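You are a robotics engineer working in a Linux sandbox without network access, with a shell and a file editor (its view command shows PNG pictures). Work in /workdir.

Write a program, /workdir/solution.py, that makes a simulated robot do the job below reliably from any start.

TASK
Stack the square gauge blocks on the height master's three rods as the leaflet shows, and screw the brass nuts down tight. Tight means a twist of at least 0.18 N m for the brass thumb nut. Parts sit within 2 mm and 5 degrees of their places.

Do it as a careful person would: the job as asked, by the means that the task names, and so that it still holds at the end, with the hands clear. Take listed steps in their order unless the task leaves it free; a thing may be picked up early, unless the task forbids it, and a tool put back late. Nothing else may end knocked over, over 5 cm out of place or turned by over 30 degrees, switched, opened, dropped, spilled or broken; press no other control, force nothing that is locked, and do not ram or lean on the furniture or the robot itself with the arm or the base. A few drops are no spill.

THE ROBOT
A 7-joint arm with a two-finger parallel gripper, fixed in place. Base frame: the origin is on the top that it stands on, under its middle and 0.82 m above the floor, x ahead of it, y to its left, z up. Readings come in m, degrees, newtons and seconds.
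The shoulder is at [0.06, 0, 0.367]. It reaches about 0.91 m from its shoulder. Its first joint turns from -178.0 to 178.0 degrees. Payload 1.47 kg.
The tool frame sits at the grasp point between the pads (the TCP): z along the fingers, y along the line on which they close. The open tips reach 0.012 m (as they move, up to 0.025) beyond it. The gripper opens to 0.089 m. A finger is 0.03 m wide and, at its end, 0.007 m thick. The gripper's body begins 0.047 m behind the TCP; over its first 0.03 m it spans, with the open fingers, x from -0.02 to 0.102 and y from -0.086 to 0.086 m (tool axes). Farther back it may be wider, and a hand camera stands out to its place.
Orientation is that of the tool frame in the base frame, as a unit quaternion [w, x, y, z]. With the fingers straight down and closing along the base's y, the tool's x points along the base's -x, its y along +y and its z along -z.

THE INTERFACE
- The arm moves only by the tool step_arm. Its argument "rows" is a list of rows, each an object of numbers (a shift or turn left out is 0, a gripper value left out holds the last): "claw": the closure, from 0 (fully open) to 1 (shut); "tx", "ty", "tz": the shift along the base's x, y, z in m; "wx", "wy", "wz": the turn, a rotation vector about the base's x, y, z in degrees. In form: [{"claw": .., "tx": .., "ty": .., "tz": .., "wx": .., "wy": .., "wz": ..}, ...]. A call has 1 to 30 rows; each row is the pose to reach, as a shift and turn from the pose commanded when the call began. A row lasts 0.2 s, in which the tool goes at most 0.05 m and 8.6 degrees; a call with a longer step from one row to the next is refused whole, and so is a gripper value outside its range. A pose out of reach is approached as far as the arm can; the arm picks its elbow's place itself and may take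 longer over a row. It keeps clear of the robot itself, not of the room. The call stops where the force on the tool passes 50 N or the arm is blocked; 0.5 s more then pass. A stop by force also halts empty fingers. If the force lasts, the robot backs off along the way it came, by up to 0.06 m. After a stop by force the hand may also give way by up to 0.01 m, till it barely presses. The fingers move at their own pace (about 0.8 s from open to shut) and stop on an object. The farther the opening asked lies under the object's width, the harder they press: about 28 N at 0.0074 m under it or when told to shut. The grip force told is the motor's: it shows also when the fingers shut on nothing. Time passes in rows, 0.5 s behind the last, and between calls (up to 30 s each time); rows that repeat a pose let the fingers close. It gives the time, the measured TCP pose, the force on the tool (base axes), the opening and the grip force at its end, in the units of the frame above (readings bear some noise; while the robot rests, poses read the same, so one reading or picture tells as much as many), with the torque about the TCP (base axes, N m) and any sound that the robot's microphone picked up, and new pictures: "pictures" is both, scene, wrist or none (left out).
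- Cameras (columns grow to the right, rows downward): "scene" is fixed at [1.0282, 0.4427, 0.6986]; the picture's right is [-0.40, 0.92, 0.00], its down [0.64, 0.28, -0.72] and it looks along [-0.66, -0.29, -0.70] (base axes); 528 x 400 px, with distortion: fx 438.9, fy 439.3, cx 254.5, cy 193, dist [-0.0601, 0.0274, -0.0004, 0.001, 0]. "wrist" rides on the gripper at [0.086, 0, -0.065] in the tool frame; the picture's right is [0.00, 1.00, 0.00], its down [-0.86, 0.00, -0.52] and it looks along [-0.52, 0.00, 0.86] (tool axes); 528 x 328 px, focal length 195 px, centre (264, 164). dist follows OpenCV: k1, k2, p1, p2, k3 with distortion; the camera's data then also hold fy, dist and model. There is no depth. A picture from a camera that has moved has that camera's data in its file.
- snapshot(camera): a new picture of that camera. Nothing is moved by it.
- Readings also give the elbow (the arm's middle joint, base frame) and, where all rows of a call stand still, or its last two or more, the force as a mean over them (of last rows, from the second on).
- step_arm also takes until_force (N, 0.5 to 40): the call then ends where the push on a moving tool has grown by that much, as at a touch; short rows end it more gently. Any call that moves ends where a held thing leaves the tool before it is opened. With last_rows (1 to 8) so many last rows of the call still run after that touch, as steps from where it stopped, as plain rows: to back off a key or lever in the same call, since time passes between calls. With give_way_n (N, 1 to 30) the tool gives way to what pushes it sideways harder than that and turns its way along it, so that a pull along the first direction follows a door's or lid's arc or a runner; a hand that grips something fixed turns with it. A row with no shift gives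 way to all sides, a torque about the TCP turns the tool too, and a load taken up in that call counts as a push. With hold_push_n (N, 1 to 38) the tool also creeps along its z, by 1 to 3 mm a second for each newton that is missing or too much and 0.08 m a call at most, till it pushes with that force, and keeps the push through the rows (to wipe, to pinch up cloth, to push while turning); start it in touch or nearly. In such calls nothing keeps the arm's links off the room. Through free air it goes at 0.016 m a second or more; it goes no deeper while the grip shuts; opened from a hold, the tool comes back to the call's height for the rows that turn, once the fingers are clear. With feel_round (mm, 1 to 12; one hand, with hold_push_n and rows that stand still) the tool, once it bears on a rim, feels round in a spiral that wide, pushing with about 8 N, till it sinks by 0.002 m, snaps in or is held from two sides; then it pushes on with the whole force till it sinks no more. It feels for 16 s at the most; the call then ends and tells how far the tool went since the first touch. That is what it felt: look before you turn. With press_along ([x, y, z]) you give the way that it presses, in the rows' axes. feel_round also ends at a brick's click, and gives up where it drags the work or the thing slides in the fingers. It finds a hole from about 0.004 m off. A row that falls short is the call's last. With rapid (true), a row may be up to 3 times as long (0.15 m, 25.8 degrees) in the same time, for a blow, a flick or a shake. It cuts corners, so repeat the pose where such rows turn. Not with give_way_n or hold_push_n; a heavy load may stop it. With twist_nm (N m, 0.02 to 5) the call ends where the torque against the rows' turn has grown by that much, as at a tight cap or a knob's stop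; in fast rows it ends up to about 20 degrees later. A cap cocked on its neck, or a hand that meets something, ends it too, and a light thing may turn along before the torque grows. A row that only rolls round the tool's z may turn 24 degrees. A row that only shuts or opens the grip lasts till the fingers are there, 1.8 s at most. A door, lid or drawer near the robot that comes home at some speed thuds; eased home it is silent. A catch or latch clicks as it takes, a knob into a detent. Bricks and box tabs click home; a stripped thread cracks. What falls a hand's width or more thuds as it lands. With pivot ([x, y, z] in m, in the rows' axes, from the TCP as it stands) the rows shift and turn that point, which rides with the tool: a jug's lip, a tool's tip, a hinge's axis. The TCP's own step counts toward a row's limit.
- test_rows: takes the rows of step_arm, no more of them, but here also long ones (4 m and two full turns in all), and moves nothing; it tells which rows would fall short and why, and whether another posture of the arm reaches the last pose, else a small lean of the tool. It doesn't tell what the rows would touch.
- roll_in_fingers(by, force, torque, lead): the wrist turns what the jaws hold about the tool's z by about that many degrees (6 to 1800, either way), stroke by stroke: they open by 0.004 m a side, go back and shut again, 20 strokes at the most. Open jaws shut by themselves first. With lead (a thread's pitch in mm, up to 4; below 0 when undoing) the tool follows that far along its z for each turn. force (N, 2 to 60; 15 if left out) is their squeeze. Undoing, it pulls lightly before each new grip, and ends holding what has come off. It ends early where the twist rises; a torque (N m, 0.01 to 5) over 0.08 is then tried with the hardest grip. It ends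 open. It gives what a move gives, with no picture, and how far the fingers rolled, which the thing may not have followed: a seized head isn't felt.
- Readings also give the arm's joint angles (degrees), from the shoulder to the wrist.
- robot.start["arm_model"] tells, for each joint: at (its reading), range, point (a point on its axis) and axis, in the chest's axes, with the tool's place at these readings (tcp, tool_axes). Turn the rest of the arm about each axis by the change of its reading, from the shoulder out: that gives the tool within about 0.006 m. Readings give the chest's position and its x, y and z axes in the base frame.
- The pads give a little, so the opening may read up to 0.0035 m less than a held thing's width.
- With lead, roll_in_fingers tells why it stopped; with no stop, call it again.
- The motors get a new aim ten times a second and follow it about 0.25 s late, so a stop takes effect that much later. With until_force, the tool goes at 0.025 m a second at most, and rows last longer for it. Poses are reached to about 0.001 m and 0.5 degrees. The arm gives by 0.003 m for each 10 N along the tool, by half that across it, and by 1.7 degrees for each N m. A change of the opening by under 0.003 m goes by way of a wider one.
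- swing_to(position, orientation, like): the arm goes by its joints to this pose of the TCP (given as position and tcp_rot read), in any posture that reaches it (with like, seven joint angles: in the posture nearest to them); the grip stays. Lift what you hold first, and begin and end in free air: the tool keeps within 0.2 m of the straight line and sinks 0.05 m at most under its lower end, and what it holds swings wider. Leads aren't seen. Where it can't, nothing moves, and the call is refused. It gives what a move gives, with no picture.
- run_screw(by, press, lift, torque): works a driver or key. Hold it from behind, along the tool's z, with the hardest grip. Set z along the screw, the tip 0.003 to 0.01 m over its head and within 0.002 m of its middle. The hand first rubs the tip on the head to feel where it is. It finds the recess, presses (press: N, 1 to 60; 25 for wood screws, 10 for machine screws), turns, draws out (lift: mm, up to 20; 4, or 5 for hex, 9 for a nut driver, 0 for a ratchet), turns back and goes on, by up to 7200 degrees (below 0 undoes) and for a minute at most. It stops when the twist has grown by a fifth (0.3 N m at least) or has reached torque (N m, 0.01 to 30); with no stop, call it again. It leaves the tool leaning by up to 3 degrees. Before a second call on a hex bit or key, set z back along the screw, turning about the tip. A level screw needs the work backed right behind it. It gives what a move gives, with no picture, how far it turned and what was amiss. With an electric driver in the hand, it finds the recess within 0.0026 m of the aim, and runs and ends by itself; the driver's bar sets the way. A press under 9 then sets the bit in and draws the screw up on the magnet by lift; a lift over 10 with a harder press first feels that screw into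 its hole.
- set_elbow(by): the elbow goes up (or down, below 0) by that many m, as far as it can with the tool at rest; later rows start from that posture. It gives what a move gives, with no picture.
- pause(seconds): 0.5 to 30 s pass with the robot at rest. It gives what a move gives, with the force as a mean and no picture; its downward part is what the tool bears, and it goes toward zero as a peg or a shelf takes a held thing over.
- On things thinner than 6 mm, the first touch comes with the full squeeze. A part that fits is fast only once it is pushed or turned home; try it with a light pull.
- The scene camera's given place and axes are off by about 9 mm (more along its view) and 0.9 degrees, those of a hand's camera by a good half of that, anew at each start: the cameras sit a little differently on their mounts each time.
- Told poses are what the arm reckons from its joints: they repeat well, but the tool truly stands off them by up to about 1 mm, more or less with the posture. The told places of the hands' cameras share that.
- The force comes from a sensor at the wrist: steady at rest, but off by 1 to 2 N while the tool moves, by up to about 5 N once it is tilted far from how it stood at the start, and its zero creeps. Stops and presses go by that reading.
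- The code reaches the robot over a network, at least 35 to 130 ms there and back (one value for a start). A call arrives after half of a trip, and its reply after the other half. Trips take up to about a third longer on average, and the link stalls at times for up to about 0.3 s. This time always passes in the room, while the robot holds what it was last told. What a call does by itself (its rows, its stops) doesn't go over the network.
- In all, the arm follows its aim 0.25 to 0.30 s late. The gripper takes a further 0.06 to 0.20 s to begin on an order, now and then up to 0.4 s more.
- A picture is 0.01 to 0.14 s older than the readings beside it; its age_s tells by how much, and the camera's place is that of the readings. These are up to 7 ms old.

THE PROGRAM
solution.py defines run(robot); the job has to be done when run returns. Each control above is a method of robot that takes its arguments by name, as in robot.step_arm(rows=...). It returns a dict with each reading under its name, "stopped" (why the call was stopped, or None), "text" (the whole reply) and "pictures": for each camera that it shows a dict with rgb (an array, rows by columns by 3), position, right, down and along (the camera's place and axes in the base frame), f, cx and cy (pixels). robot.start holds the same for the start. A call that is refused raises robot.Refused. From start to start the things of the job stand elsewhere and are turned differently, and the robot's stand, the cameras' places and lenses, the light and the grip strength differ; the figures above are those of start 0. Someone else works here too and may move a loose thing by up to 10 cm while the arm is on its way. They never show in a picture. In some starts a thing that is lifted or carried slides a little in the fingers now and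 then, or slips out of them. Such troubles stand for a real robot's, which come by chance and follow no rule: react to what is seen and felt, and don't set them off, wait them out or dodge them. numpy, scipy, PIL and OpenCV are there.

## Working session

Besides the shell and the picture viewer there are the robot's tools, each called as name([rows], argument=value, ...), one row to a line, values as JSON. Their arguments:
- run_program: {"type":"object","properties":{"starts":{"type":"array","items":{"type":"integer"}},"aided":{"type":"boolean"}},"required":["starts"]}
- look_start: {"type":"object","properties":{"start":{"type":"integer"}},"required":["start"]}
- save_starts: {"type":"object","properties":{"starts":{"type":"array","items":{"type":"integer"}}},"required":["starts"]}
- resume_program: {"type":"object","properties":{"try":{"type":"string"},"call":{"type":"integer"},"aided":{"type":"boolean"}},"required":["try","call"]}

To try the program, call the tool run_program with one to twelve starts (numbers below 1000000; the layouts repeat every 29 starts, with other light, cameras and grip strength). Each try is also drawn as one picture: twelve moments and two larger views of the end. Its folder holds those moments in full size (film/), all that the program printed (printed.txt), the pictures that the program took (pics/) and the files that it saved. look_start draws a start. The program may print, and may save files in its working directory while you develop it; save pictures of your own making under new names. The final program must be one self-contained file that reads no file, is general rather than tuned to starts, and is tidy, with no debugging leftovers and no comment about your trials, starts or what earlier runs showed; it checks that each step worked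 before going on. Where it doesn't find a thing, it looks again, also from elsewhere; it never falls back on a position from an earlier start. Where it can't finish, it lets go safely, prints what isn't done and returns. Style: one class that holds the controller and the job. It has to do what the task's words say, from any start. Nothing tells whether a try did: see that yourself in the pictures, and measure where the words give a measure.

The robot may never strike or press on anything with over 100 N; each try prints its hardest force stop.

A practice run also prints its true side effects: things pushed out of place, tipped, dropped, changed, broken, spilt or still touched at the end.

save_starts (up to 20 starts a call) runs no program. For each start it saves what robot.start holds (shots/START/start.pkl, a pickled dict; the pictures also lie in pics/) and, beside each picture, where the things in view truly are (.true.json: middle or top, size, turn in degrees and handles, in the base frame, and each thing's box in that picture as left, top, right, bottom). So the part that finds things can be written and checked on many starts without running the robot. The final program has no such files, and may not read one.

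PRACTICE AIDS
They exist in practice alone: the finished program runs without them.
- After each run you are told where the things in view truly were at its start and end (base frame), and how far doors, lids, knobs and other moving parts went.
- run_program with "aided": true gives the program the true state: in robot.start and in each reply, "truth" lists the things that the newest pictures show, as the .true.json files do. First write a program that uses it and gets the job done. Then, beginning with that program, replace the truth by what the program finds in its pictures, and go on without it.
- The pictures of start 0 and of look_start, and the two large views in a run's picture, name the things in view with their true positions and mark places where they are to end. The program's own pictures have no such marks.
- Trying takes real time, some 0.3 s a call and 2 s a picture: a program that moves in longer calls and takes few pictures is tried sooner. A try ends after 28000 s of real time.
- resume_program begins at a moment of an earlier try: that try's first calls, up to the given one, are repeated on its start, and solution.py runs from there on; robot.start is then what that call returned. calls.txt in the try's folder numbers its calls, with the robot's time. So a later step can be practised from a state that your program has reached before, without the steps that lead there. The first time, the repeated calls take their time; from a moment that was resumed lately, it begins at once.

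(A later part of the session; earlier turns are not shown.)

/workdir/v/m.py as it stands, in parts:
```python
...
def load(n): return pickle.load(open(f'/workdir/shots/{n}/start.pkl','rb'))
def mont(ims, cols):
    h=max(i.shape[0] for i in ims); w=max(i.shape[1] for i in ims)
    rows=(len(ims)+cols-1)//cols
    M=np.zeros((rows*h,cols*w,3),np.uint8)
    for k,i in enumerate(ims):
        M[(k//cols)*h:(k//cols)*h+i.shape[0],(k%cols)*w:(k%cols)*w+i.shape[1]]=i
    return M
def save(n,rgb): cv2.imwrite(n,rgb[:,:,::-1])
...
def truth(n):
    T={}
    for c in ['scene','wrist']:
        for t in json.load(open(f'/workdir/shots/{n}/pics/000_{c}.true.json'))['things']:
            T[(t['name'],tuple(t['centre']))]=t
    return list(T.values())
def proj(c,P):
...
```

```bash
cd /workdir; tail -30 runs/011_start3/calls.txt; tail -40 runs/011_start3/printed.txt
```

```text
156 185.5 s step_arm
157 187.2 s step_arm
158 190.4 s step_arm
159 190.5 s snapshot
160 191.8 s step_arm
161 196.6 s step_arm
162 197.8 s step_arm
163 201.1 s step_arm
164 201.1 s snapshot
165 202.4 s step_arm
166 204.4 s step_arm
167 204.5 s snapshot
168 205.8 s step_arm
169 207.0 s step_arm
170 208.2 s step_arm
171 209.5 s step_arm
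172 210.7 s step_arm
173 211.9 s step_arm
174 213.2 s step_arm
175 214.4 s step_arm
176 215.6 s step_arm
177 216.8 s step_arm
178 218.1 s step_arm
179 219.3 s step_arm
180 219.4 s snapshot
181 220.5 s pause
182 221.7 s step_arm
183 221.8 s snapshot
184 239.1 s roll_in_fingers
185 239.2 s snapshot
roll 3 t 209.5 p [0.3967 0.2071 0.0967] F [0.1, 0.3, -0.4] M [-0.02, 0.03, 0.05] gap 0.0259 27.6 q [48.2, 15.5, -14.9, 144.2, 11.3, 21.1, -7.4] None
       None
roll 3 t 210.7 p [0.3967 0.2071 0.0967] F [-0.1, 0.5, -0.1] M [-0.07, -0.02, 0.08] gap 0.0259 28.1 q [48.7, 15.6, -15.4, 144.2, 11.7, 21.1, -4.8] None
       None
roll 3 t 211.9 p [0.3967 0.2071 0.0967] F [0.2, 0.2, -0.1] M [-0.02, 0.03, 0.07] gap 0.0259 27.9 q [49.2, 15.6, -15.8, 144.2, 12.0, 21.2, -2.2] None
       None
roll 3 t 213.2 p [0.3967 0.2071 0.0967] F [-0.1, 0.6, 0.0] M [-0.09, -0.01, 0.09] gap 0.0259 28.4 q [49.8, 15.7, -16.3, 144.2, 12.4, 21.2, 0.7] None
       None
roll 3 t 214.4 p [0.3967 0.2072 0.0967] F [-0.3, 0.4, 0.2] M [-0.14, -0.01, 0.11] gap 0.0259 27.8 q [50.3, 15.7, -16.8, 144.2, 12.7, 21.2, 3.3] None
       None
roll 3 t 215.6 p [0.3967 0.2072 0.0967] F [0.0, 0.5, 0.3] M [-0.11, 0.05, 0.12] gap 0.0259 28.0 q [50.8, 15.8, -17.2, 144.2, 13.1, 21.2, 5.9] None
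       None
roll 3 t 216.8 p [0.3967 0.2072 0.0967] F [0.4, 0.6, 0.1] M [-0.05, 0.07, 0.07] gap 0.0259 28.3 q [51.3, 15.8, -17.7, 144.2, 13.5, 21.3, 8.8] None
       None
roll 3 t 218.1 p [0.3967 0.2072 0.0966] F [0.2, 0.4, -0.1] M [-0.07, -0.02, 0.08] gap 0.0259 28.1 q [51.9, 15.9, -18.2, 144.2, 13.9, 21.3, 11.5] None
       None
roll 3 t 219.3 p [0.3967 0.2072 0.0966] F [-0.1, 0.8, 0.6] M [-0.18, -0.01, 0.11] gap 0.0257 27.8 q [52.4, 15.9, -18.7, 144.2, 14.3, 21.3, 14.1] None
       None
   truth [([0.439, 0.261, 0.07], 52.0, 0), ([0.398, 0.207, 0.033], -128.0, 0), ([0.397, 0.207, 0.05], -33.0, 0), ([0.397, 0.207, 0.063], -128.0, 0), ([0.397, 0.207, 0.075], -167.0, 0)]
pause t 220.5 p [0.3967 0.2072 0.0966] F [-0.3, 0.4, 1.1] M [-0.15, 0.06, 0.09] gap 0.0257 28.3 q [52.4, 15.9, -18.7, 144.2, 14.3, 21.3, 14.2] None
open t 221.7 p [0.3967 0.2073 0.0966] F [0.5, 0.5, 0.0] M [-0.08, 0.07, -0.01] gap 0.036 0.1 q [52.4, 15.9, -18.7, 144.2, 14.3, 21.3, 14.2] None
   truth [([0.439, 0.261, 0.07], 52.0, 0), ([0.398, 0.207, 0.033], -128.0, 0), ([0.397, 0.207, 0.05], -33.0, 0), ([0.397, 0.207, 0.063], -128.0, 0), ([0.397, 0.207, 0.075], -167.0, 0)]
time: 239.1
position: [0.397, 0.2073, 0.0965]
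tcp_rot: [-0.002, 0.974, -0.226, 0.0]
wrist_force: [0.1, 0.4, 0.1]
mean force: [0.18, 0.36, 0.06]
moment: [-0.06, 0.01, 0.0]
finger_gap: 0.0389
finger_force: 0.1
joint angles: [57.2, 16.5, -22.9, 144.0, 17.7, 21.5, 44.6]
elbow: [0.1472, 0.0981, 0.6341]
chest position: [-0.0001, 0.0001, 0.3671]
chest axes: [[1.0, 0.0, 0.0], [0.0, 1.0, 0.0], [0.0, 0.0, 1.0]]
fingers rolled: 59.0
strokes: 2
stopped: the twist at the wrist rose to the torque asked for
real 180.79007625579834
   truth [([0.439, 0.261, 0.07], 52.0, 0), ([0.398, 0.207, 0.033], -128.0, 0), ([0.397, 0.207, 0.05], -33.0, 0), ([0.397, 0.207, 0.063], -128.0, 0), ([0.397, 0.207, 0.075], -169.0, 0)]
real 181.89709043502808
```

resume_program(try="runs/011_start3", call=165, aided=true)

```text
start 3: the program ran to its end; ended at 320 s after 69 calls; force stops 0; side effects: hm nut2 is still touched; picture: runs/012_start3/film.png
truly, at the start (base frame, m): master base middle [0.439, 0.261, 0.07], turned 52.0 degrees; square steel block middle [0.335, 0.156, 0.01], turned 155.0 degrees; square ceramic block middle [0.503, 0.449, 0.008], turned 3.0 degrees; square carbide block middle [0.271, 0.177, 0.005], turned -13.0 degrees; square steel block middle [0.341, 0.39, 0.015], turned -101.0 degrees; square ceramic block middle [0.372, 0.083, 0.013], turned -37.0 degrees; square carbide block middle [0.616, 0.408, 0.008], turned 52.0 degrees; square steel block middle [0.568, 0.372, 0.025], turned -68.0 degrees; square ceramic block middle [0.376, 0.434, 0.018], turned 28.0 degrees; square carbide block middle [0.587, 0.49, 0.01], turned 34.0 degrees; brass thumb nut middle [0.225, 0.042, 0.007], turned -163.0 degrees; brass thumb nut middle [0.656, 0.481, 0.007], turned -22.0 degrees; brass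 thumb nut middle [0.582, 0.269, 0.007], turned -62.0 degrees; leaflet middle [0.178, 0.431, 0.133], turned 45.0 degrees
truly, at the end (base frame, m): master base middle [0.439, 0.261, 0.07], turned 52.0 degrees; square steel block middle [0.398, 0.207, 0.033], turned -128.0 degrees; square ceramic block middle [0.397, 0.207, 0.05], turned -33.0 degrees; square carbide block middle [0.397, 0.207, 0.063], turned -128.0 degrees; square steel block middle [0.341, 0.39, 0.015], turned -101.0 degrees; square ceramic block middle [0.372, 0.083, 0.013], turned -37.0 degrees; square carbide block middle [0.616, 0.408, 0.008], turned 52.0 degrees; square steel block middle [0.568, 0.372, 0.025], turned -68.0 degrees; square ceramic block middle [0.376, 0.434, 0.018], turned 28.0 degrees; square carbide block middle [0.587, 0.49, 0.01], turned 34.0 degrees; brass thumb nut middle [0.225, 0.042, 0.007], turned -163.0 degrees; brass thumb nut middle [0.656, 0.481, 0.007], turned -22.0 degrees; brass thumb nut middle [0.397, 0.207, 0.075], turned -175.0 degrees; leaflet middle [0.178, 0.431, 0.133], turned 45.0 degrees
3, -0.2] 0.0355 0.1  None
roll 120 step 4 {'twist_nm': 0.25}: went 119.8 Mz 0.23 F [0.1, 0.0, -0.5] 0.0259 27.9  None
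   truth [(0.07, 52.0), (0.033, -128.0), (0.05, -33.0), (0.063, -128.0), (0.075, -171.0)]
roll -110.9 step 24 {}: went -111.1 Mz -0.01 F [-0.1, 0.2, -0.5] 0.036 0.0  None
roll 120 step 4 {'twist_nm': 0.3}: went 120.1 Mz 0.09 F [0.1, 0.4, 0.0] 0.0259 27.4  None
   truth [(0.07, 52.0), (0.033, -128.0), (0.05, -33.0), (0.063, -128.0), (0.075, -173.0)]
roll -118.2 step 24 {}: went -118.3 Mz 0.0 F [0.1, 0.6, 0.0] 0.036 0.0  None
roll 120 step 4 {'twist_nm': 0.4}: went 120.0 Mz 0.11 F [0.1, 0.4, -0.5] 0.0259 27.6  None
   truth [(0.07, 52.0), (0.033, -128.0), (0.05, -33.0), (0.063, -128.0), (0.075, -175.0)]
roll -120.6 step 24 {}: went -120.6 Mz 0.0 F [0.5, 0.4, -0.3] 0.036 0.0  None
RIF 0.25 120.0 2 None None
   truth [(0.07, 52.0), (0.033, -128.0), (0.05, -33.0), (0.063, -128.0), (0.075, -176.0)]
roll -128.3 step 24 {}: went -128.4 Mz -0.01 F [0.3, 0.4, 0.1] 0.036 0.0  None
RIF 0.35 120.0 2 None None
   truth [(0.07, 52.0), (0.033, -128.0), (0.05, -33.0), (0.063, -128.0), (0.075, -177.0)]
roll 37.4 step 24 {}: went 37.4 Mz 0.0 F [-0.1, 0.8, -0.3] 0.036 0.1  None
roll -20 step 2 {'twist_nm': 0.05}: went -0.6 Mz 0.2 F [-0.2, 0.1, 0.5] 0.0259 28.4 stopped in row 2: the torque grew by the amount as None
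   truth [(0.07, 52.0), (0.033, -128.0), (0.05, -33.0), (0.063, -128.0), (0.075, -177.0)]
roll -20 step 2 {'twist_nm': 0.1}: went -0.6 Mz 0.24 F [0.4, 0.0, 0.3] 0.0259 28.0 stopped in row 2: the torque grew by the amount as None
   truth [(0.07, 52.0), (0.033, -128.0), (0.05, -33.0), (0.063, -128.0), (0.075, -177.0)]
roll -20 step 2 {'twist_nm': 0.15}: went -5.0 Mz 0.13 F [0.6, 0.2, 0.1] 0.0257 28.0 stopped in row 4: the torque grew by the amount as None
   truth [(0.07, 52.0), (0.033, -128.0), (0.05, -33.0), (0.063, -128.0), (0.075, -177.0)]
roll -20 step 2 {'twist_nm': 0.2}: went -2.3 Mz 0.09 F [-0.4, 0.1, 1.1] 0.0257 28.1 stopped in row 3: the torque grew by the amount as None
   truth [(0.07, 52.0), (0.033, -128.0), (0.05, -33.0), (0.063, -128.0), (0.075, -177.0)]
roll -20 step 2 {'twist_nm': 0.25}: went -19.4 Mz -0.18 F [0.3, 1.1, 0.2] 0.0259 27.8  None
   truth [(0.07, 52.0), (0.033, -128.0), (0.05, -33.0), (0.063, -128.0), (0.075, -176.0)]
roll -20 step 2 {'twist_nm': 0.3}: went -19.7 Mz -0.16 F [0.2, 0.7, -0.4] 0.0259 28.4  None
   truth [(0.07, 52.0), (0.033, -128.0), (0.05, -33.0), (0.063, -128.0), (0.075, -175.0)]
real 181.12355399131775
```

```bash
cd /workdir; cat runs/012_start3/printed.txt; cat runs/012_start3/calls.txt | tail -70 | awk '{printf "%s | ", $0}'
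```

```text
begin t 202.4 p [0.3975 0.2072 0.0969] F [-0.4, -1.3, 0.4] M [-0.08, 0.05, 0.0] gap 0.0259 28.3 q [22.6, 15.1, 8.1, 144.4, -5.9, 20.7, -125.7] None
   truth [(0.07, 52.0), (0.033, -128.0), (0.051, -33.0), (0.063, -128.0), (0.075, -22.0)]
roll 200 step 24 {'twist_nm': 0.08}: went 122.8 Mz -0.08 F [-1.5, 0.3, 0.2] 0.0259 27.8 stopped in row 7: the torque grew by the amount as None
   truth [(0.07, 52.0), (0.033, -128.0), (0.05, -33.0), (0.063, -128.0), (0.075, -144.0)]
roll -85.7 step 24 {}: went -85.8 Mz 0.01 F [-0.2, 0.0, -0.4] 0.036 0.0  None
roll 120 step 4 {'twist_nm': 0.1}: went 8.1 Mz -0.08 F [0.1, 0.8, 0.1] 0.0259 27.6 stopped in row 3: the torque grew by the amount as None
   truth [(0.07, 52.0), (0.033, -128.0), (0.05, -33.0), (0.063, -128.0), (0.075, -152.0)]
roll -16.299999999999997 step 24 {}: went -16.4 Mz 0.0 F [0.1, 0.2, -0.3] 0.036 0.0  None
roll 120 step 4 {'twist_nm': 0.15}: went 8.3 Mz -0.1 F [0.6, 1.0, 0.3] 0.0259 27.5 stopped in row 3: the torque grew by the amount as None
   truth [(0.07, 52.0), (0.033, -128.0), (0.05, -33.0), (0.063, -128.0), (0.075, -161.0)]
roll -8.799999999999997 step 24 {}: went -8.6 Mz 0.0 F [0.2, 0.5, 0.1] 0.0355 0.1  None
roll 120 step 4 {'twist_nm': 0.2}: went 12.5 Mz -0.1 F [0.3, 0.2, 0.1] 0.0259 28.1 stopped in row 4: the torque grew by the amount as None
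   truth [(0.07, 52.0), (0.033, -128.0), (0.05, -33.0), (0.063, -128.0), (0.075, -167.0)]
roll -12.5 step 24 {}: went -12.7 Mz 0.0 F [0.3, 0.3, -0.2] 0.0355 0.1  None
roll 120 step 4 {'twist_nm': 0.25}: went 119.8 Mz 0.23 F [0.1, 0.0, -0.5] 0.0259 27.9  None
   truth [(0.07, 52.0), (0.033, -128.0), (0.05, -33.0), (0.063, -128.0), (0.075, -171.0)]
roll -110.9 step 24 {}: went -111.1 Mz -0.01 F [-0.1, 0.2, -0.5] 0.036 0.0  None
roll 120 step 4 {'twist_nm': 0.3}: went 120.1 Mz 0.09 F [0.1, 0.4, 0.0] 0.0259 27.4  None
   truth [(0.07, 52.0), (0.033, -128.0), (0.05, -33.0), (0.063, -128.0), (0.075, -173.0)]
roll -118.2 step 24 {}: went -118.3 Mz 0.0 F [0.1, 0.6, 0.0] 0.036 0.0  None
roll 120 step 4 {'twist_nm': 0.4}: went 120.0 Mz 0.11 F [0.1, 0.4, -0.5] 0.0259 27.6  None
   truth [(0.07, 52.0), (0.033, -128.0), (0.05, -33.0), (0.063, -128.0), (0.075, -175.0)]
roll -120.6 step 24 {}: went -120.6 Mz 0.0 F [0.5, 0.4, -0.3] 0.036 0.0  None
RIF 0.25 120.0 2 None None
   truth [(0.07, 52.0), (0.033, -128.0), (0.05, -33.0), (0.063, -128.0), (0.075, -176.0)]
roll -128.3 step 24 {}: went -128.4 Mz -0.01 F [0.3, 0.4, 0.1] 0.036 0.0  None
RIF 0.35 120.0 2 None None
   truth [(0.07, 52.0), (0.033, -128.0), (0.05, -33.0), (0.063, -128.0), (0.075, -177.0)]
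roll 37.4 step 24 {}: went 37.4 Mz 0.0 F [-0.1, 0.8, -0.3] 0.036 0.1  None
roll -20 step 2 {'twist_nm': 0.05}: went -0.6 Mz 0.2 F [-0.2, 0.1, 0.5] 0.0259 28.4 stopped in row 2: the torque grew by the amount as None
   truth [(0.07, 52.0), (0.033, -128.0), (0.05, -33.0), (0.063, -128.0), (0.075, -177.0)]
roll -20 step 2 {'twist_nm': 0.1}: went -0.6 Mz 0.24 F [0.4, 0.0, 0.3] 0.0259 28.0 stopped in row 2: the torque grew by the amount as None
   truth [(0.07, 52.0), (0.033, -128.0), (0.05, -33.0), (0.063, -128.0), (0.075, -177.0)]
roll -20 step 2 {'twist_nm': 0.15}: went -5.0 Mz 0.13 F [0.6, 0.2, 0.1] 0.0257 28.0 stopped in row 4: the torque grew by the amount as None
   truth [(0.07, 52.0), (0.033, -128.0), (0.05, -33.0), (0.063, -128.0), (0.075, -177.0)]
roll -20 step 2 {'twist_nm': 0.2}: went -2.3 Mz 0.09 F [-0.4, 0.1, 1.1] 0.0257 28.1 stopped in row 3: the torque grew by the amount as None
   truth [(0.07, 52.0), (0.033, -128.0), (0.05, -33.0), (0.063, -128.0), (0.075, -177.0)]
roll -20 step 2 {'twist_nm': 0.25}: went -19.4 Mz -0.18 F [0.3, 1.1, 0.2] 0.0259 27.8  None
   truth [(0.07, 52.0), (0.033, -128.0), (0.05, -33.0), (0.063, -128.0), (0.075, -176.0)]
roll -20 step 2 {'twist_nm': 0.3}: went -19.7 Mz -0.16 F [0.2, 0.7, -0.4] 0.0259 28.4  None
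   truth [(0.07, 52.0), (0.033, -128.0), (0.05, -33.0), (0.063, -128.0), (0.075, -175.0)]
real 181.12355399131775
165 202.4 s step_arm | 166 202.4 s snapshot | 167 204.7 s step_arm | 168 204.8 s snapshot | 169 205.8 s step_arm | 170 207.4 s step_arm | 171 208.7 s step_arm | 172 210.0 s step_arm | 173 210.1 s snapshot | 174 211.3 s step_arm | 175 212.2 s step_arm | 176 213.4 s step_arm | 177 214.7 s step_arm | 178 214.8 s snapshot | 179 215.8 s step_arm | 180 216.7 s step_arm | 181 217.9 s step_arm | 182 219.9 s step_arm | 183 220.0 s snapshot | 184 221.1 s step_arm | 185 221.9 s step_arm | 186 223.1 s step_arm | 187 234.2 s step_arm | 188 234.2 s snapshot | 189 235.8 s step_arm | 190 237.4 s step_arm | 191 238.7 s step_arm | 192 249.7 s step_arm | 193 249.8 s snapshot | 194 250.8 s step_arm | 195 252.4 s step_arm | 196 253.7 s step_arm | 197 261.9 s step_arm | 198 262.0 s snapshot | 199 263.4 s step_arm | 200 265.2 s step_arm | 201 266.4 s step_arm | 202 276.5 s roll_in_fingers | 203 276.6 s snapshot | 204 278.0 s step_arm | 205 279.8 s step_arm | 206 281.0 s step_arm | 207 290.5 s roll_in_fingers | 208 290.6 s snapshot | 209 292.0 s step_arm | 210 293.0 s step_arm | 211 293.8 s step_arm | 212 294.9 s step_arm | 213 295.8 s step_arm | 214 295.9 s snapshot | 215 297.1 s step_arm | 216 298.3 s step_arm | 217 299.2 s step_arm | 218 299.3 s snapshot | 219 300.4 s step_arm | 220 301.6 s step_arm | 221 303.2 s step_arm | 222 303.2 s snapshot | 223 304.5 s step_arm | 224 305.7 s step_arm | 225 306.8 s step_arm | 226 306.9 s snapshot | 227 308.1 s step_arm | 228 309.4 s step_arm | 229 313.6 s step_arm | 230 313.7 s snapshot | 231 314.7 s step_arm | 232 316.0 s step_arm | 233 319.5 s step_arm | 234 319.6 s snapshot | 
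```

```bash
cd /workdir/v; cat m.py; cat cal.py; python -c "
from m import *
ims=[load(n)['pictures']['scene']['rgb'] for n in [0,1,2,5,7,13,14,17,20,25,26,27]]
save('a.png',mont(ims,3))
"; ls
```

```text
import pickle, numpy as np, cv2, sys
def load(n): return pickle.load(open(f'/workdir/shots/{n}/start.pkl','rb'))
def mont(ims, cols):
    h=max(i.shape[0] for i in ims); w=max(i.shape[1] for i in ims)
    rows=(len(ims)+cols-1)//cols
    M=np.zeros((rows*h,cols*w,3),np.uint8)
    for k,i in enumerate(ims):
        M[(k//cols)*h:(k//cols)*h+i.shape[0],(k%cols)*w:(k%cols)*w+i.shape[1]]=i
    return M
def save(n,rgb): cv2.imwrite(n,rgb[:,:,::-1])
import json
def truth(n):
    T={}
    for c in ['scene','wrist']:
        for t in json.load(open(f'/workdir/shots/{n}/pics/000_{c}.true.json'))['things']:
            T[(t['name'],tuple(t['centre']))]=t
    return list(T.values())
def proj(c,P):
    P=np.atleast_2d(np.array(P,float))-np.array(c['position'])
    x=P@np.array(c['right']);y=P@np.array(c['down']);z=P@np.array(c['along'])
    x=x/z;y=y/z
    if c.get('dist') is not None:
        k1,k2,p1,p2,k3=c['dist']; r2=x*x+y*y; g=1+k1*r2+k2*r2*r2+k3*r2**3
        x,y=x*g+2*p1*x*y+p2*(r2+2*x*x),y*g+p1*(r2+2*y*y)+2*p2*x*y
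    return np.c_[c['f']*x+c['cx'],c.get('fy',c['f'])*y+c['cy']]
from m import *
from scipy.spatial.transform import Rotation as Rot
from scipy.optimize import least_squares
from scipy.ndimage import map_coordinates
np.set_printoptions(precision=3,suppress=True,linewidth=200)
def cam(l,d):
    c=l['pic']; A=np.c_[c['right'],c['down'],c['along']]
    return np.array(c['position'])+A@d[:3], A@Rot.from_rotvec(d[3:6]).as_matrix()
def pr(l,d,P):
    o,A=cam(l,d); Q=(P-o)@A; f=195.1*(1+(d[6] if len(d)>6 else 0))
    return Q[...,:2]/Q[...,2:]*f+[263.5,163.5]
def rz(a): return np.array([[np.cos(a),-np.sin(a),0],[np.sin(a),np.cos(a),0],[0,0,1]])
def edges(o,b,bottom):
    # local pts (unit coordinates) and tangents
    ol=rz(b[2]).T@(o-[b[0],b[1],0]); P=[];T=[];N=[]
    for ax,s in [(0,1),(0,-1),(1,1),(1,-1)]:
        half=[.105,.036]; t=np.linspace(-.9,.9,14 if ax==0 else 36)
        p=np.zeros((len(t),3)); p[:,ax]=s; p[:,1-ax]=t
        vis=ol[ax]*s>half[ax]
        if vis and not bottom: continue
        p[:,2]=0 if vis else 1
        tt=np.zeros_like(p); tt[:,1-ax]=1; nn=np.zeros_like(p); nn[:,ax]=s
        P.append(p);T.append(tt);N.append(nn)
    return np.vstack(P),np.vstack(T),np.vstack(N)
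def W(b,P): return (P*[b[4],b[5],b[3]])@rz(b[2]).T+[b[0],b[1],0]
def run(L,b0,bottom=False,free=None):
    x=np.r_[b0,np.zeros(8)]
    for rng in [12,6,3,2,2]:
        obs=[]
        for l in L:
            b,d=x[:6],x[6:13]
            P,T,N=edges(cam(l,d)[0],b,bottom)
            uv=pr(l,d,W(b,P)); t=pr(l,d,W(b,P+T*.01))-uv; n=t[:,::-1]*[1,-1]; n/=np.linalg.norm(n,axis=1)[:,None]
            n*=np.sign(((pr(l,d,W(b,P+N*.01))-uv)*n).sum(1))[:,None]
            s=np.arange(-rng-1,rng+1.01,.25); S=uv[:,None]+s[None,:,None]*n[:,None]
            g=cv2.GaussianBlur(l['pic']['rgb'].astype(np.float32).mean(2),(0,0),.7)
            v=map_coordinates(g,[S[...,1],S[...,0]],order=3,cval=np.nan,prefilter=False)
            G=np.nan_to_num(v[:,4:]-v[:,:-4]); ss=s[2:-2]; i=G.argmax(1); ok=(i>0)&(i<len(ss)-1)&(G.max(1)>12)
            i=np.clip(i,1,len(ss)-2); r=np.arange(len(i)); a,c,e=G[r,i-1],G[r,i],G[r,i+1]
            off=ss[i]+.25*.5*(a-e)/(a-2*c+e-1e-9)
            obs.append((l,P[ok],(uv+n*off[:,None])[ok],n[ok]))
        def res(y,split=False):
            z=x.copy(); z[free]=y
            r=[((pr(l,z[6:13],W(z[:6],P))-uv)*n).sum(1)+z[13] for l,P,uv,n in obs]
            return r if split else np.concatenate(r)
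        sol=least_squares(res,x[free],loss='cauchy',f_scale=max(.25,rng/8),x_scale=np.r_[.001,.001,.01,.001,.001,.001,.001,.001,.001,.005,.005,.005,.005,.3][free]); x[free]=sol.x
    print('base',x[:2]*1000,np.degrees(x[2]),'H,L,W',x[3:6]*1000,'t',x[6:9]*1000,'r',np.degrees(x[9:12]),'f',x[12],'bias',x[13])
    print('   ',np.array([np.median(np.abs(r)) for r in res(sol.x,True)]))
    return x
if __name__=='__main__':
  out={}
  for n in [3,4,5,28]:
    L=[l for l in pickle.load(open(f'../runs/006_start{n}/log.pkl','rb')) if l['cam']=='wrist']
    M=[t for t in truth(n) if t['name']=='master base'][0]; print(n,M['centre'],M['yaw'])
    b0=np.r_[M['centre'][:2],np.radians(M['yaw']),.018,.105,.036]
    run(L,b0,False,list(range(14)))
    run(L,b0,True,list(range(14)))
    out[n]=run(L,b0,False,[0,1,2,3,6,7,8,9,10,11,13])
    run(L[:6],b0,False,[0,1,2,6,7,8,9,10,11,13])
  pickle.dump(out,open('cal.pkl','wb'))
a.png
b.png
c.png
cal.pkl
cal.py
m.py
plot.py
rods.py
stats.py
```

View /workdir/v/a.png

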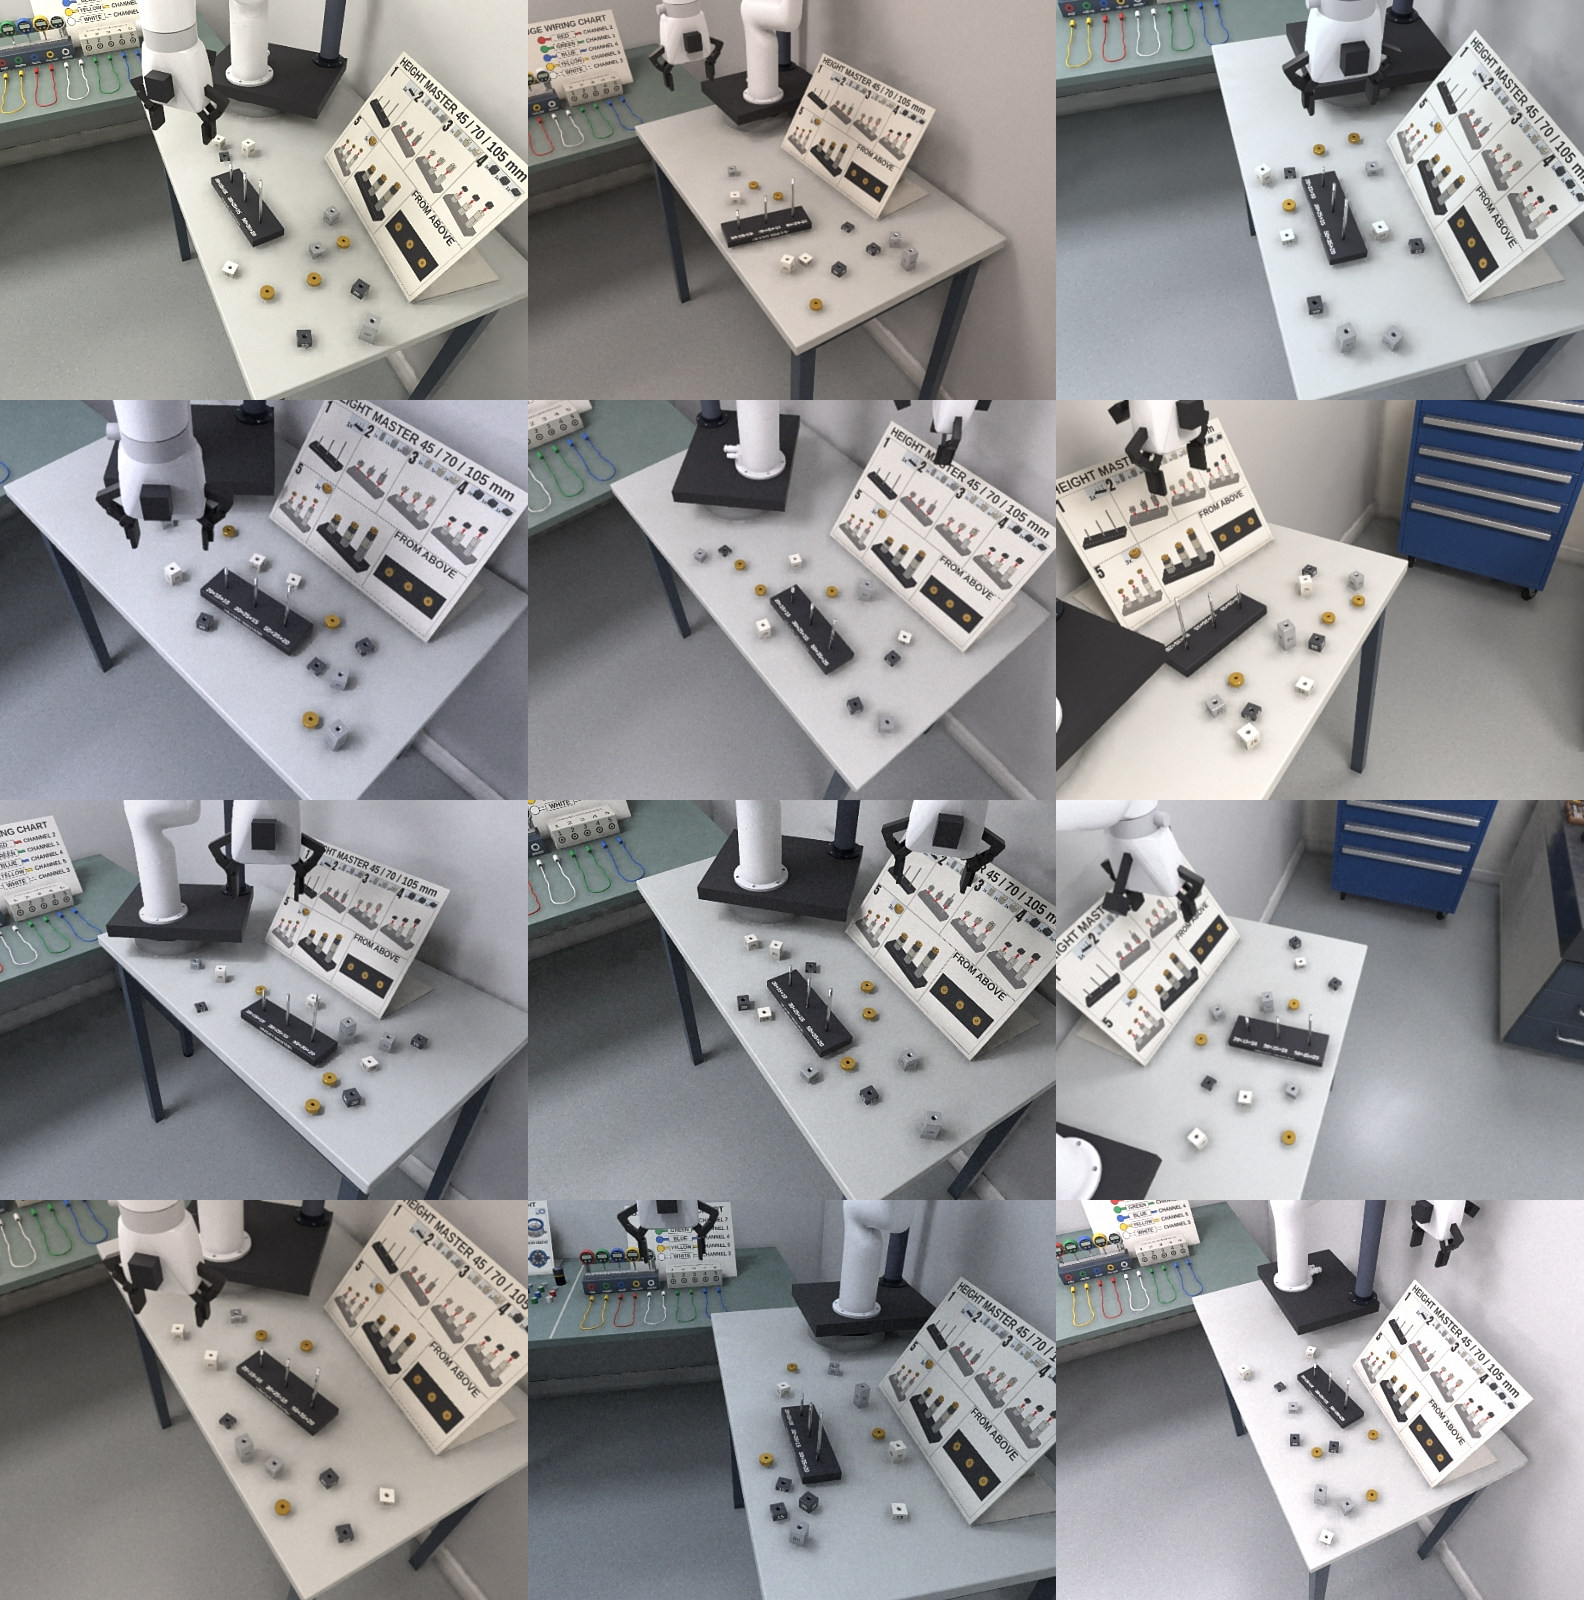

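```bash
cd /workdir/v; python -c "
from m import *
L=[l for l in pickle.load(open('../runs/006_start28/log.pkl','rb')) if l['cam']=='wrist']
print([(l['tag'],l['p'].round(2).tolist()) for l in L])
save('b.png',mont([l['pic']['rgb'] for l in L[:12]],3))
"
```

```text
[('-64 31 0.45', [0.29, -0.46, 0.37]), ('-124 31 0.36', [0.33, -0.46, 0.28]), ('-204 15 0.36', [0.28, -0.48, 0.28]), ('76 15 0.36', [0.31, -0.46, 0.28]), ('16 10 0.33', [0.35, -0.48, 0.25]), ('-64 10 0.33', [0.33, -0.53, 0.25]), ('-64 0 0.27', [0.33, -0.54, 0.19]), ('-4 0 0.27', [0.36, -0.5, 0.19]), ('76 0 0.27', [0.32, -0.44, 0.19]), ('-204 0 0.27', [0.26, -0.47, 0.19]), ('-134 15 0.27', [0.3, -0.5, 0.19]), ('-64 31 0.27', [0.29, -0.46, 0.19]), ('26 15 0.29', [0.15, -0.33, 0.21]), ('26 15 0.29', [0.27, -0.27, 0.21]), ('-64 31 0.29', [0.22, -0.49, 0.21]), ('-64 31 0.29', [0.33, -0.44, 0.21]), ('-64 31 0.29', [0.31, -0.69, 0.21]), ('-64 31 0.29', [0.43, -0.63, 0.21]), ('41 0 0.17', [0.27, -0.44, 0.18]), ('41 0 0.17', [0.31, -0.49, 0.18]), ('41 0 0.17', [0.35, -0.54, 0.18])]
```

View /workdir/v/b.png

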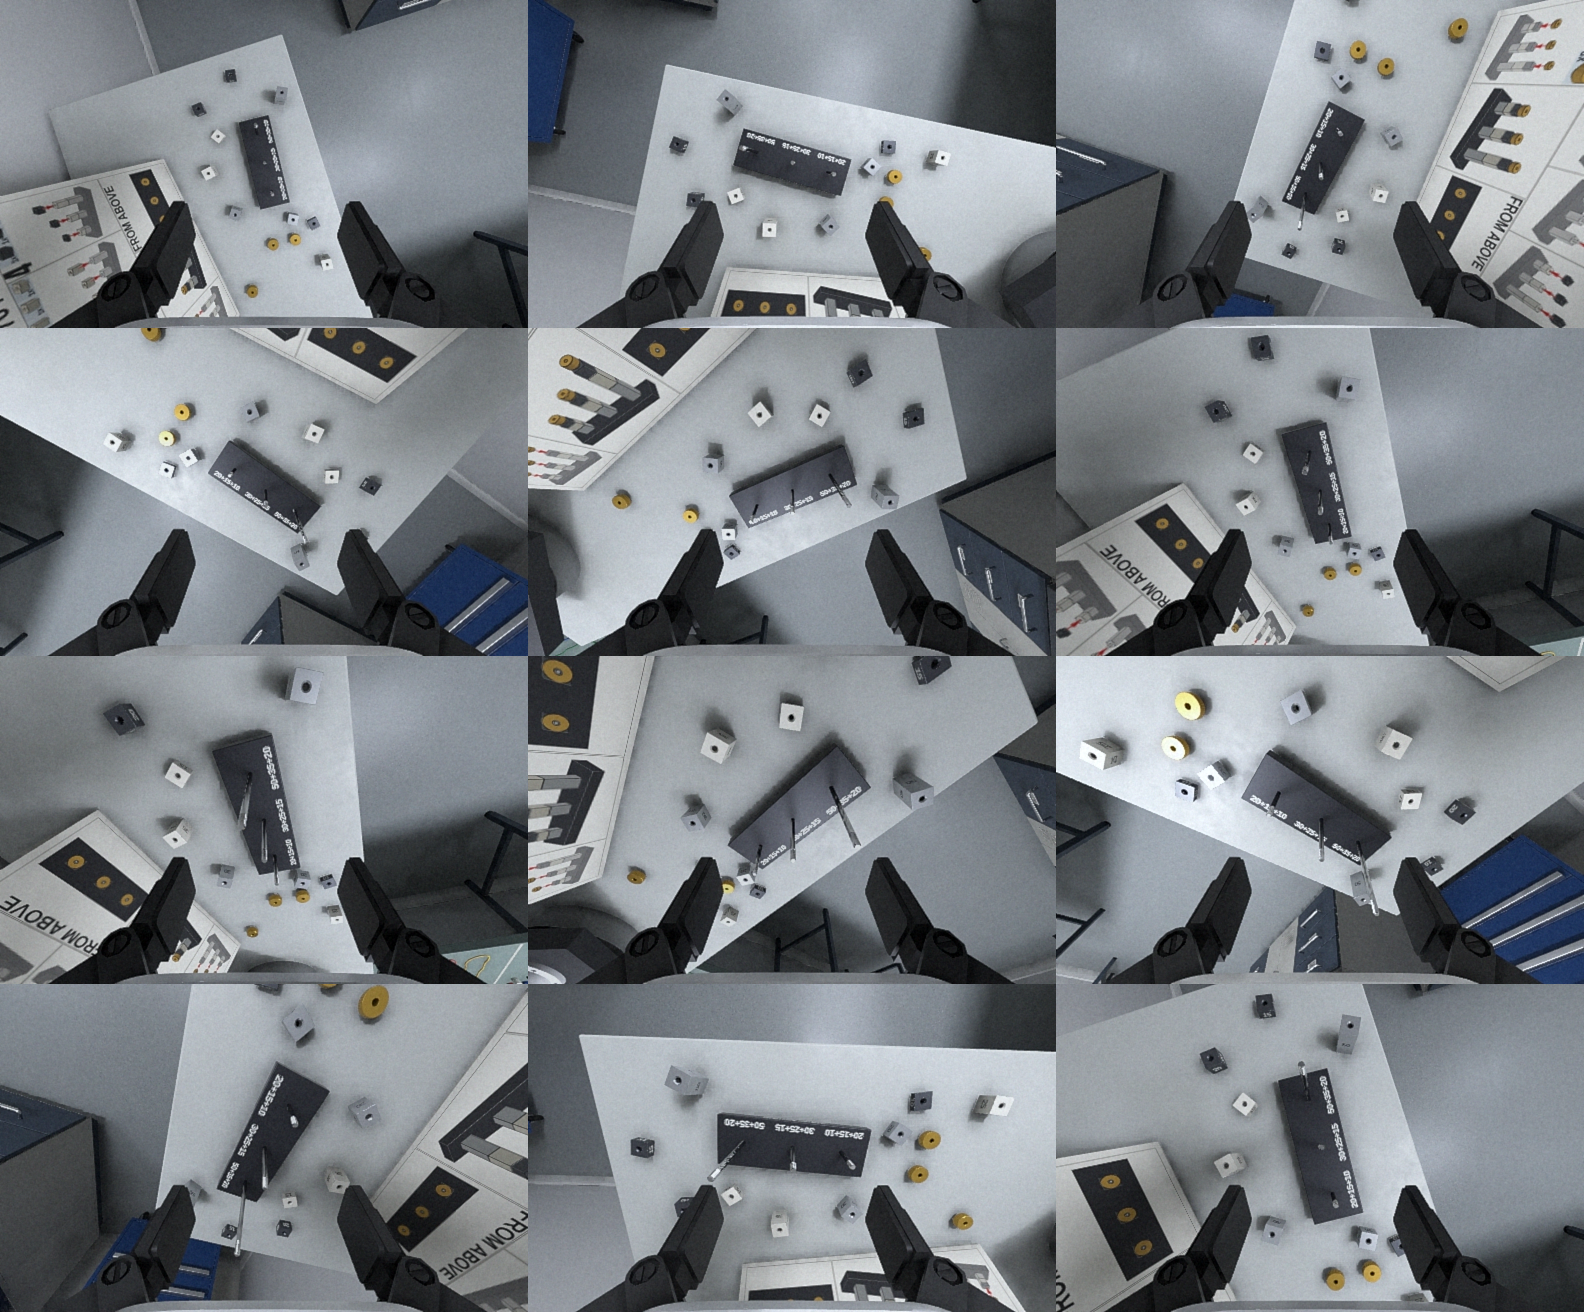

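```bash
cd /workdir/v; python -c "
from m import *
L=pickle.load(open('../runs/005_start3/log.pkl','rb'))
for l in L: print(l['tag'],l['cam'],l['p'].round(3),l['gap'])
s=load(0); print(s['arm_model']); print(s.keys())
for n in range(35):
    try: s=load(n)
    except: continue
    c=s['pictures']['scene']; o=np.array(c['position']); a=np.array(c['along']); P=o-a*o[2]/a[2]
    T=truth(n); b=[t for t in T if t['name']=='master base'][0]; lf=[t for t in T if t['name']=='leaflet'][0]
    bc=np.array(b['centre'][:2]); az=np.degrees(np.arctan2(bc[1],bc[0]-.06)); u=np.array([np.cos(np.radians(az)),np.sin(np.radians(az))]); v=np.array([-u[1],u[0]])
    pts=np.array([t['centre'][:2] for t in T if 'block' in t['name'] or 'nut' in t['name']])-bc
    print(n,'aim err',np.round(np.linalg.norm(P[:2]-bc),2),'r',np.round(np.linalg.norm(bc-[.06,0]),2),'az',round(az),'yaw-az',round((b['yaw']-az+180)%360-180),len(pts),'rad',(pts@u).min().round(2),(pts@u).max().round(2),'tan',(pts@v).min().round(2),(pts@v).max().round(2),'leaf',np.round([(np.array(lf['centre'][:2])-bc)@u,(np.array(lf['centre'][:2])-bc)@v],2),round((lf['yaw']-az+180)%360-180),'tcp',np.round(s['position'],2))
"
```

```text
 wrist [0.125 0.328 0.22 ] 0.0888
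 wrist [0.203 0.406 0.22 ] 0.0888
 wrist [0.28  0.484 0.22 ] 0.0888
 wrist [0.333 0.43  0.13 ] 0.0888
 wrist [0.256 0.353 0.13 ] 0.0888
 wrist [0.178 0.276 0.13 ] 0.0888
 scene [0.661 0.3   0.2  ] 0.0888
 wrist [0.661 0.3   0.2  ] 0.0888
 scene [0.66  0.301 0.2  ] 0.0888
 wrist [0.66  0.301 0.2  ] 0.0888
 scene [0.66 0.3  0.2 ] 0.0888
 wrist [0.66 0.3  0.2 ] 0.0888
 scene [0.66  0.3   0.199] 0.0888
 wrist [0.66  0.3   0.199] 0.0888
 scene [0.66 0.3  0.2 ] 0.0888
 wrist [0.66 0.3  0.2 ] 0.0888
 scene [0.661 0.3   0.2  ] 0.0888
 wrist [0.661 0.3   0.2  ] 0.0888
 scene [0.66 0.3  0.2 ] 0.0888
 wrist [0.66 0.3  0.2 ] 0.0888
 scene [0.66 0.3  0.2 ] 0.0888
 wrist [0.66 0.3  0.2 ] 0.0888
 scene [0.66 0.3  0.2 ] 0.0708
 wrist [0.66 0.3  0.2 ] 0.0708
 scene [0.66 0.3  0.2 ] 0.0528
 wrist [0.66 0.3  0.2 ] 0.0528
 scene [0.66 0.3  0.2 ] 0.0449
 wrist [0.66 0.3  0.2 ] 0.0449
 scene [0.66 0.3  0.2 ] 0.036
 wrist [0.66 0.3  0.2 ] 0.036
 scene [0.66 0.3  0.2 ] 0.024
 wrist [0.66 0.3  0.2 ] 0.024
 scene [0.66 0.3  0.2 ] 0.0
 wrist [0.66 0.3  0.2 ] 0.0
{'at': [-65.5, 37.96, 87.67, 118.91, -42.18, 66.19, -138.31], 'range': [[-175.0, 175.0], [-116.0, 118.0], [-175.0, 175.0], [-3.0, 181.0], [-175.0, 175.0], [-95.0, 178.0], [-175.0, 175.0]], 'point': [[0.06, 0.0, 0.0], [0.06, 0.0, 0.0], [0.1347, -0.164, 0.2311], [0.1832, -0.1438, 0.2298], [0.4694, 0.0408, 0.1443], [0.4694, 0.0408, 0.1443], [0.5263, 0.0914, 0.0473]], 'axis': [[0.0, 0.0, 1.0], [0.91, 0.4147, 0.0], [0.2551, -0.5597, 0.7885], [-0.2897, 0.7338, 0.6145], [0.6843, 0.6077, -0.403], [-0.664, 0.7477, 0.0001], [0.0005, 0.0005, -1.0]], 'slides': [False, False, False, False, False, False, False], 'tcp': [0.5264, 0.0914, -0.1025], 'tool_axes': [[-1.0, 0.0015, -0.0005], [0.0015, 1.0, 0.0005], [0.0005, 0.0005, -1.0]]}
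dict_keys(['stopped', 'text', 'time', 'position', 'tcp_rot', 'wrist_force', 'moment', 'finger_gap', 'finger_force', 'joint angles', 'elbow', 'chest position', 'chest axes', 'pictures', 'arm_model'])Traceback (most recent call last):
  File "<string>", line 10, in <module>
    T=truth(n); b=[t for t in T if t['name']=='master base'][0]; lf=[t for t in T if t['name']=='leaflet'][0]
                                                                    ~~~~~~~~~~~~~~~~~~~~~~~~~~~~~~~~~~~~~~^^^
IndexError: list index out of range
```

```bash
cd /workdir/v; python -c "
from m import *
print([t['name'] for t in truth(0)])
for n in range(35):
    try: s=load(n)
    except: continue
    c=s['pictures']['scene']; o=np.array(c['position']); a=np.array(c['along']); P=o-a*o[2]/a[2]
    T=truth(n); b=[t for t in T if t['name']=='master base'][0]; lf=([t for t in T if 'leaflet' in t['name']]+[dict(centre=[9,9,9],yaw=0)])[0]
    bc=np.array(b['centre'][:2]); az=np.degrees(np.arctan2(bc[1],bc[0]-.06)); u=np.array([np.cos(np.radians(az)),np.sin(np.radians(az))]); v=np.array([-u[1],u[0]])
    pts=np.array([t['centre'][:2] for t in T if 'block' in t['name'] or 'nut' in t['name']])-bc
    print(n,'aim err',np.round(np.linalg.norm(P[:2]-bc),2),'r',np.round(np.linalg.norm(bc-[.06,0]),2),'az',round(az),'yaw-az',round((b['yaw']-az+180)%360-180),len(pts),'rad',(pts@u).min().round(2),(pts@u).max().round(2),'tan',(pts@v).min().round(2),(pts@v).max().round(2),'leaf',np.round([(np.array(lf['centre'][:2])-bc)@u,(np.array(lf['centre'][:2])-bc)@v],2),round((lf['yaw']-az+180)%360-180),'tcp',np.round(s['position'],2))
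L=[l for l in pickle.load(open('../runs/005_start3/log.pkl','rb')) if l['cam']=='scene']
ims=[]
for l in L:
    uv=proj(l['pic'],l['p'])[0].astype(int); im=l['pic']['rgb']
    im=cv2.copyMakeBorder(im,200,200,200,200,0); ims.append(cv2.resize(im[uv[1]+200-150:uv[1]+200+40,uv[0]+200-100:uv[0]+200+100],None,fx=2,fy=2,interpolation=cv2.INTER_CUBIC))
save('a.png',mont(ims[-12:],4))
"
```

```text
['master base', 'square steel block', 'square ceramic block', 'square carbide block', 'square steel block', 'square ceramic block', 'square carbide block', 'square steel block', 'square ceramic block', 'square carbide block', 'brass thumb nut', 'brass thumb nut', 'brass thumb nut']
0 aim err 0.05 r 0.4 az 23 yaw-az 28 12 rad -0.22 0.31 tan -0.07 0.22 leaf [11.34  4.8 ] -23 tcp [0.53 0.09 0.26]
1 aim err 0.15 r 0.53 az -29 yaw-az 107 12 rad -0.24 0.25 tan -0.09 0.31 leaf [ 3.02 12.18] 29 tcp [ 0.33 -0.33  0.34]
2 aim err 0.08 r 0.4 az -25 yaw-az 25 12 rad -0.23 0.25 tan -0.16 0.17 leaf [-0.09  0.26] 24 tcp [ 0.43 -0.17  0.31]
3 aim err 0.1 r 0.46 az 35 yaw-az 17 12 rad -0.3 0.3 tan -0.11 0.18 leaf [-0.12  0.29] 10 tcp [0.42 0.34 0.32]
4 aim err 0.11 r 0.45 az 35 yaw-az 8 12 rad -0.27 0.31 tan -0.13 0.14 leaf [-0.01  0.29] 8 tcp [0.47 0.25 0.27]
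5 aim err 0.06 r 0.38 az 29 yaw-az 23 12 rad -0.29 0.27 tan -0.1 0.14 leaf [11.82  3.5 ] -29 tcp [0.46 0.06 0.27]
6 aim err 0.21 r 0.52 az 38 yaw-az 16 12 rad -0.33 0.2 tan -0.15 0.12 leaf [12.06  1.66] -38 tcp [ 0.46 -0.06  0.3 ]
7 aim err 0.1 r 0.44 az -68 yaw-az 19 12 rad -0.26 0.24 tan -0.19 0.19 leaf [-0.09  0.3 ] 24 tcp [ 0.44 -0.15  0.31]
8 aim err 0.11 r 0.51 az -63 yaw-az 22 12 rad -0.29 0.22 tan -0.16 0.23 leaf [-0.18  0.25] 10 tcp [ 0.24 -0.33  0.27]
9 aim err 0.06 r 0.36 az 66 yaw-az 31 12 rad -0.15 0.23 tan -0.08 0.21 leaf [0.02 0.27] 23 tcp [0.28 0.33 0.34]
10 aim err 0.16 r 0.42 az 67 yaw-az 25 12 rad -0.13 0.24 tan -0.14 0.17 leaf [-0.06  0.32] 21 tcp [0.03 0.42 0.28]
11 aim err 0.24 r 0.52 az -72 yaw-az 31 12 rad -0.32 0.21 tan -0.15 0.26 leaf [-0.23  0.25] 23 tcp [ 0.24 -0.4   0.31]
12 aim err 0.08 r 0.42 az -31 yaw-az 31 12 rad -0.24 0.29 tan -0.15 0.21 leaf [-0.2   0.22] 34 tcp [ 0.31 -0.24  0.25]
13 aim err 0.22 r 0.35 az 79 yaw-az -179 12 rad -0.13 0.29 tan -0.21 -0.02 leaf [0.1  0.23] 0 tcp [0.09 0.37 0.31]
14 aim err 0.15 r 0.47 az 46 yaw-az 4 12 rad -0.34 0.21 tan -0.1 0.18 leaf [12.21 -0.17] -46 tcp [0.44 0.3  0.34]
15 aim err 0.23 r 0.4 az 26 yaw-az 19 12 rad -0.25 0.16 tan -0.14 0.11 leaf [0.01 0.29] 20 tcp [0.32 0.36 0.33]
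16 aim err 0.11 r 0.45 az 27 yaw-az 20 12 rad -0.22 0.19 tan -0.13 0.21 leaf [-0.13  0.32] 12 tcp [0.31 0.3  0.25]
17 aim err 0.09 r 0.35 az 31 yaw-az 13 12 rad -0.23 0.3 tan -0.12 0.14 leaf [-0.03  0.3 ] 12 tcp [0.32 0.35 0.33]
18 aim err 0.13 r 0.47 az 49 yaw-az -6 12 rad -0.28 0.26 tan -0.12 0.1 leaf [-0.09  0.27] 4 tcp [0.14 0.47 0.34]
19 aim err 0.19 r 0.49 az 70 yaw-az 22 12 rad -0.3 0.17 tan -0.14 0.15 leaf [-0.06  0.31] 21 tcp [0.09 0.41 0.27]
20 aim err 0.15 r 0.46 az -31 yaw-az -57 12 rad -0.25 0.22 tan -0.17 0.2 leaf [-0.1   0.32] 23 tcp [ 0.46 -0.04  0.34]
22 aim err 0.12 r 0.45 az 31 yaw-az 11 12 rad -0.2 0.29 tan -0.17 0.1 leaf [-0.05  0.24] 20 tcp [0.42 0.28 0.34]
23 aim err 0.2 r 0.5 az 36 yaw-az 16 12 rad -0.25 0.24 tan -0.1 0.17 leaf [12.02  2.04] -36 tcp [0.37 0.14 0.32]
25 aim err 0.07 r 0.37 az 37 yaw-az 22 12 rad -0.23 0.3 tan -0.15 0.09 leaf [12.19  1.81] -37 tcp [0.46 0.06 0.28]
26 aim err 0.18 r 0.46 az -30 yaw-az 29 12 rad -0.28 0.22 tan -0.11 0.19 leaf [ 2.81 12.26] 30 tcp [ 0.28 -0.45  0.34]
27 aim err 0.07 r 0.42 az 80 yaw-az 20 12 rad -0.17 0.37 tan -0.21 0.07 leaf [0.1  0.22] 7 tcp [-0.13  0.37  0.36]
28 aim err 0.15 r 0.55 az -64 yaw-az 15 12 rad -0.31 0.21 tan -0.15 0.16 leaf [-4.62 12.01] 64 tcp [ 0.04 -0.45  0.28]
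29 aim err 0.2 r 0.4 az 23 yaw-az 28 12 rad -0.22 0.3 tan -0.07 0.21 leaf [0.01 0.34] 16 tcp [0.45 0.29 0.32]
31 aim err 0.06 r 0.4 az -25 yaw-az 25 12 rad -0.23 0.25 tan -0.16 0.17 leaf [ 3.84 11.96] 25 tcp [ 0.19 -0.36  0.34]
32 aim err 0.13 r 0.46 az 35 yaw-az 17 12 rad -0.3 0.3 tan -0.11 0.18 leaf [-0.12  0.29] 10 tcp [0.13 0.42 0.35]
33 aim err 0.16 r 0.45 az 35 yaw-az 8 12 rad -0.27 0.31 tan -0.13 0.14 leaf [12.04  2.26] -35 tcp [0.45 0.09 0.29]
34 aim err 0.07 r 0.38 az 29 yaw-az 23 12 rad -0.29 0.27 tan -0.1 0.14 leaf [11.82  3.5 ] -29 tcp [ 0.49 -0.13  0.27]
```

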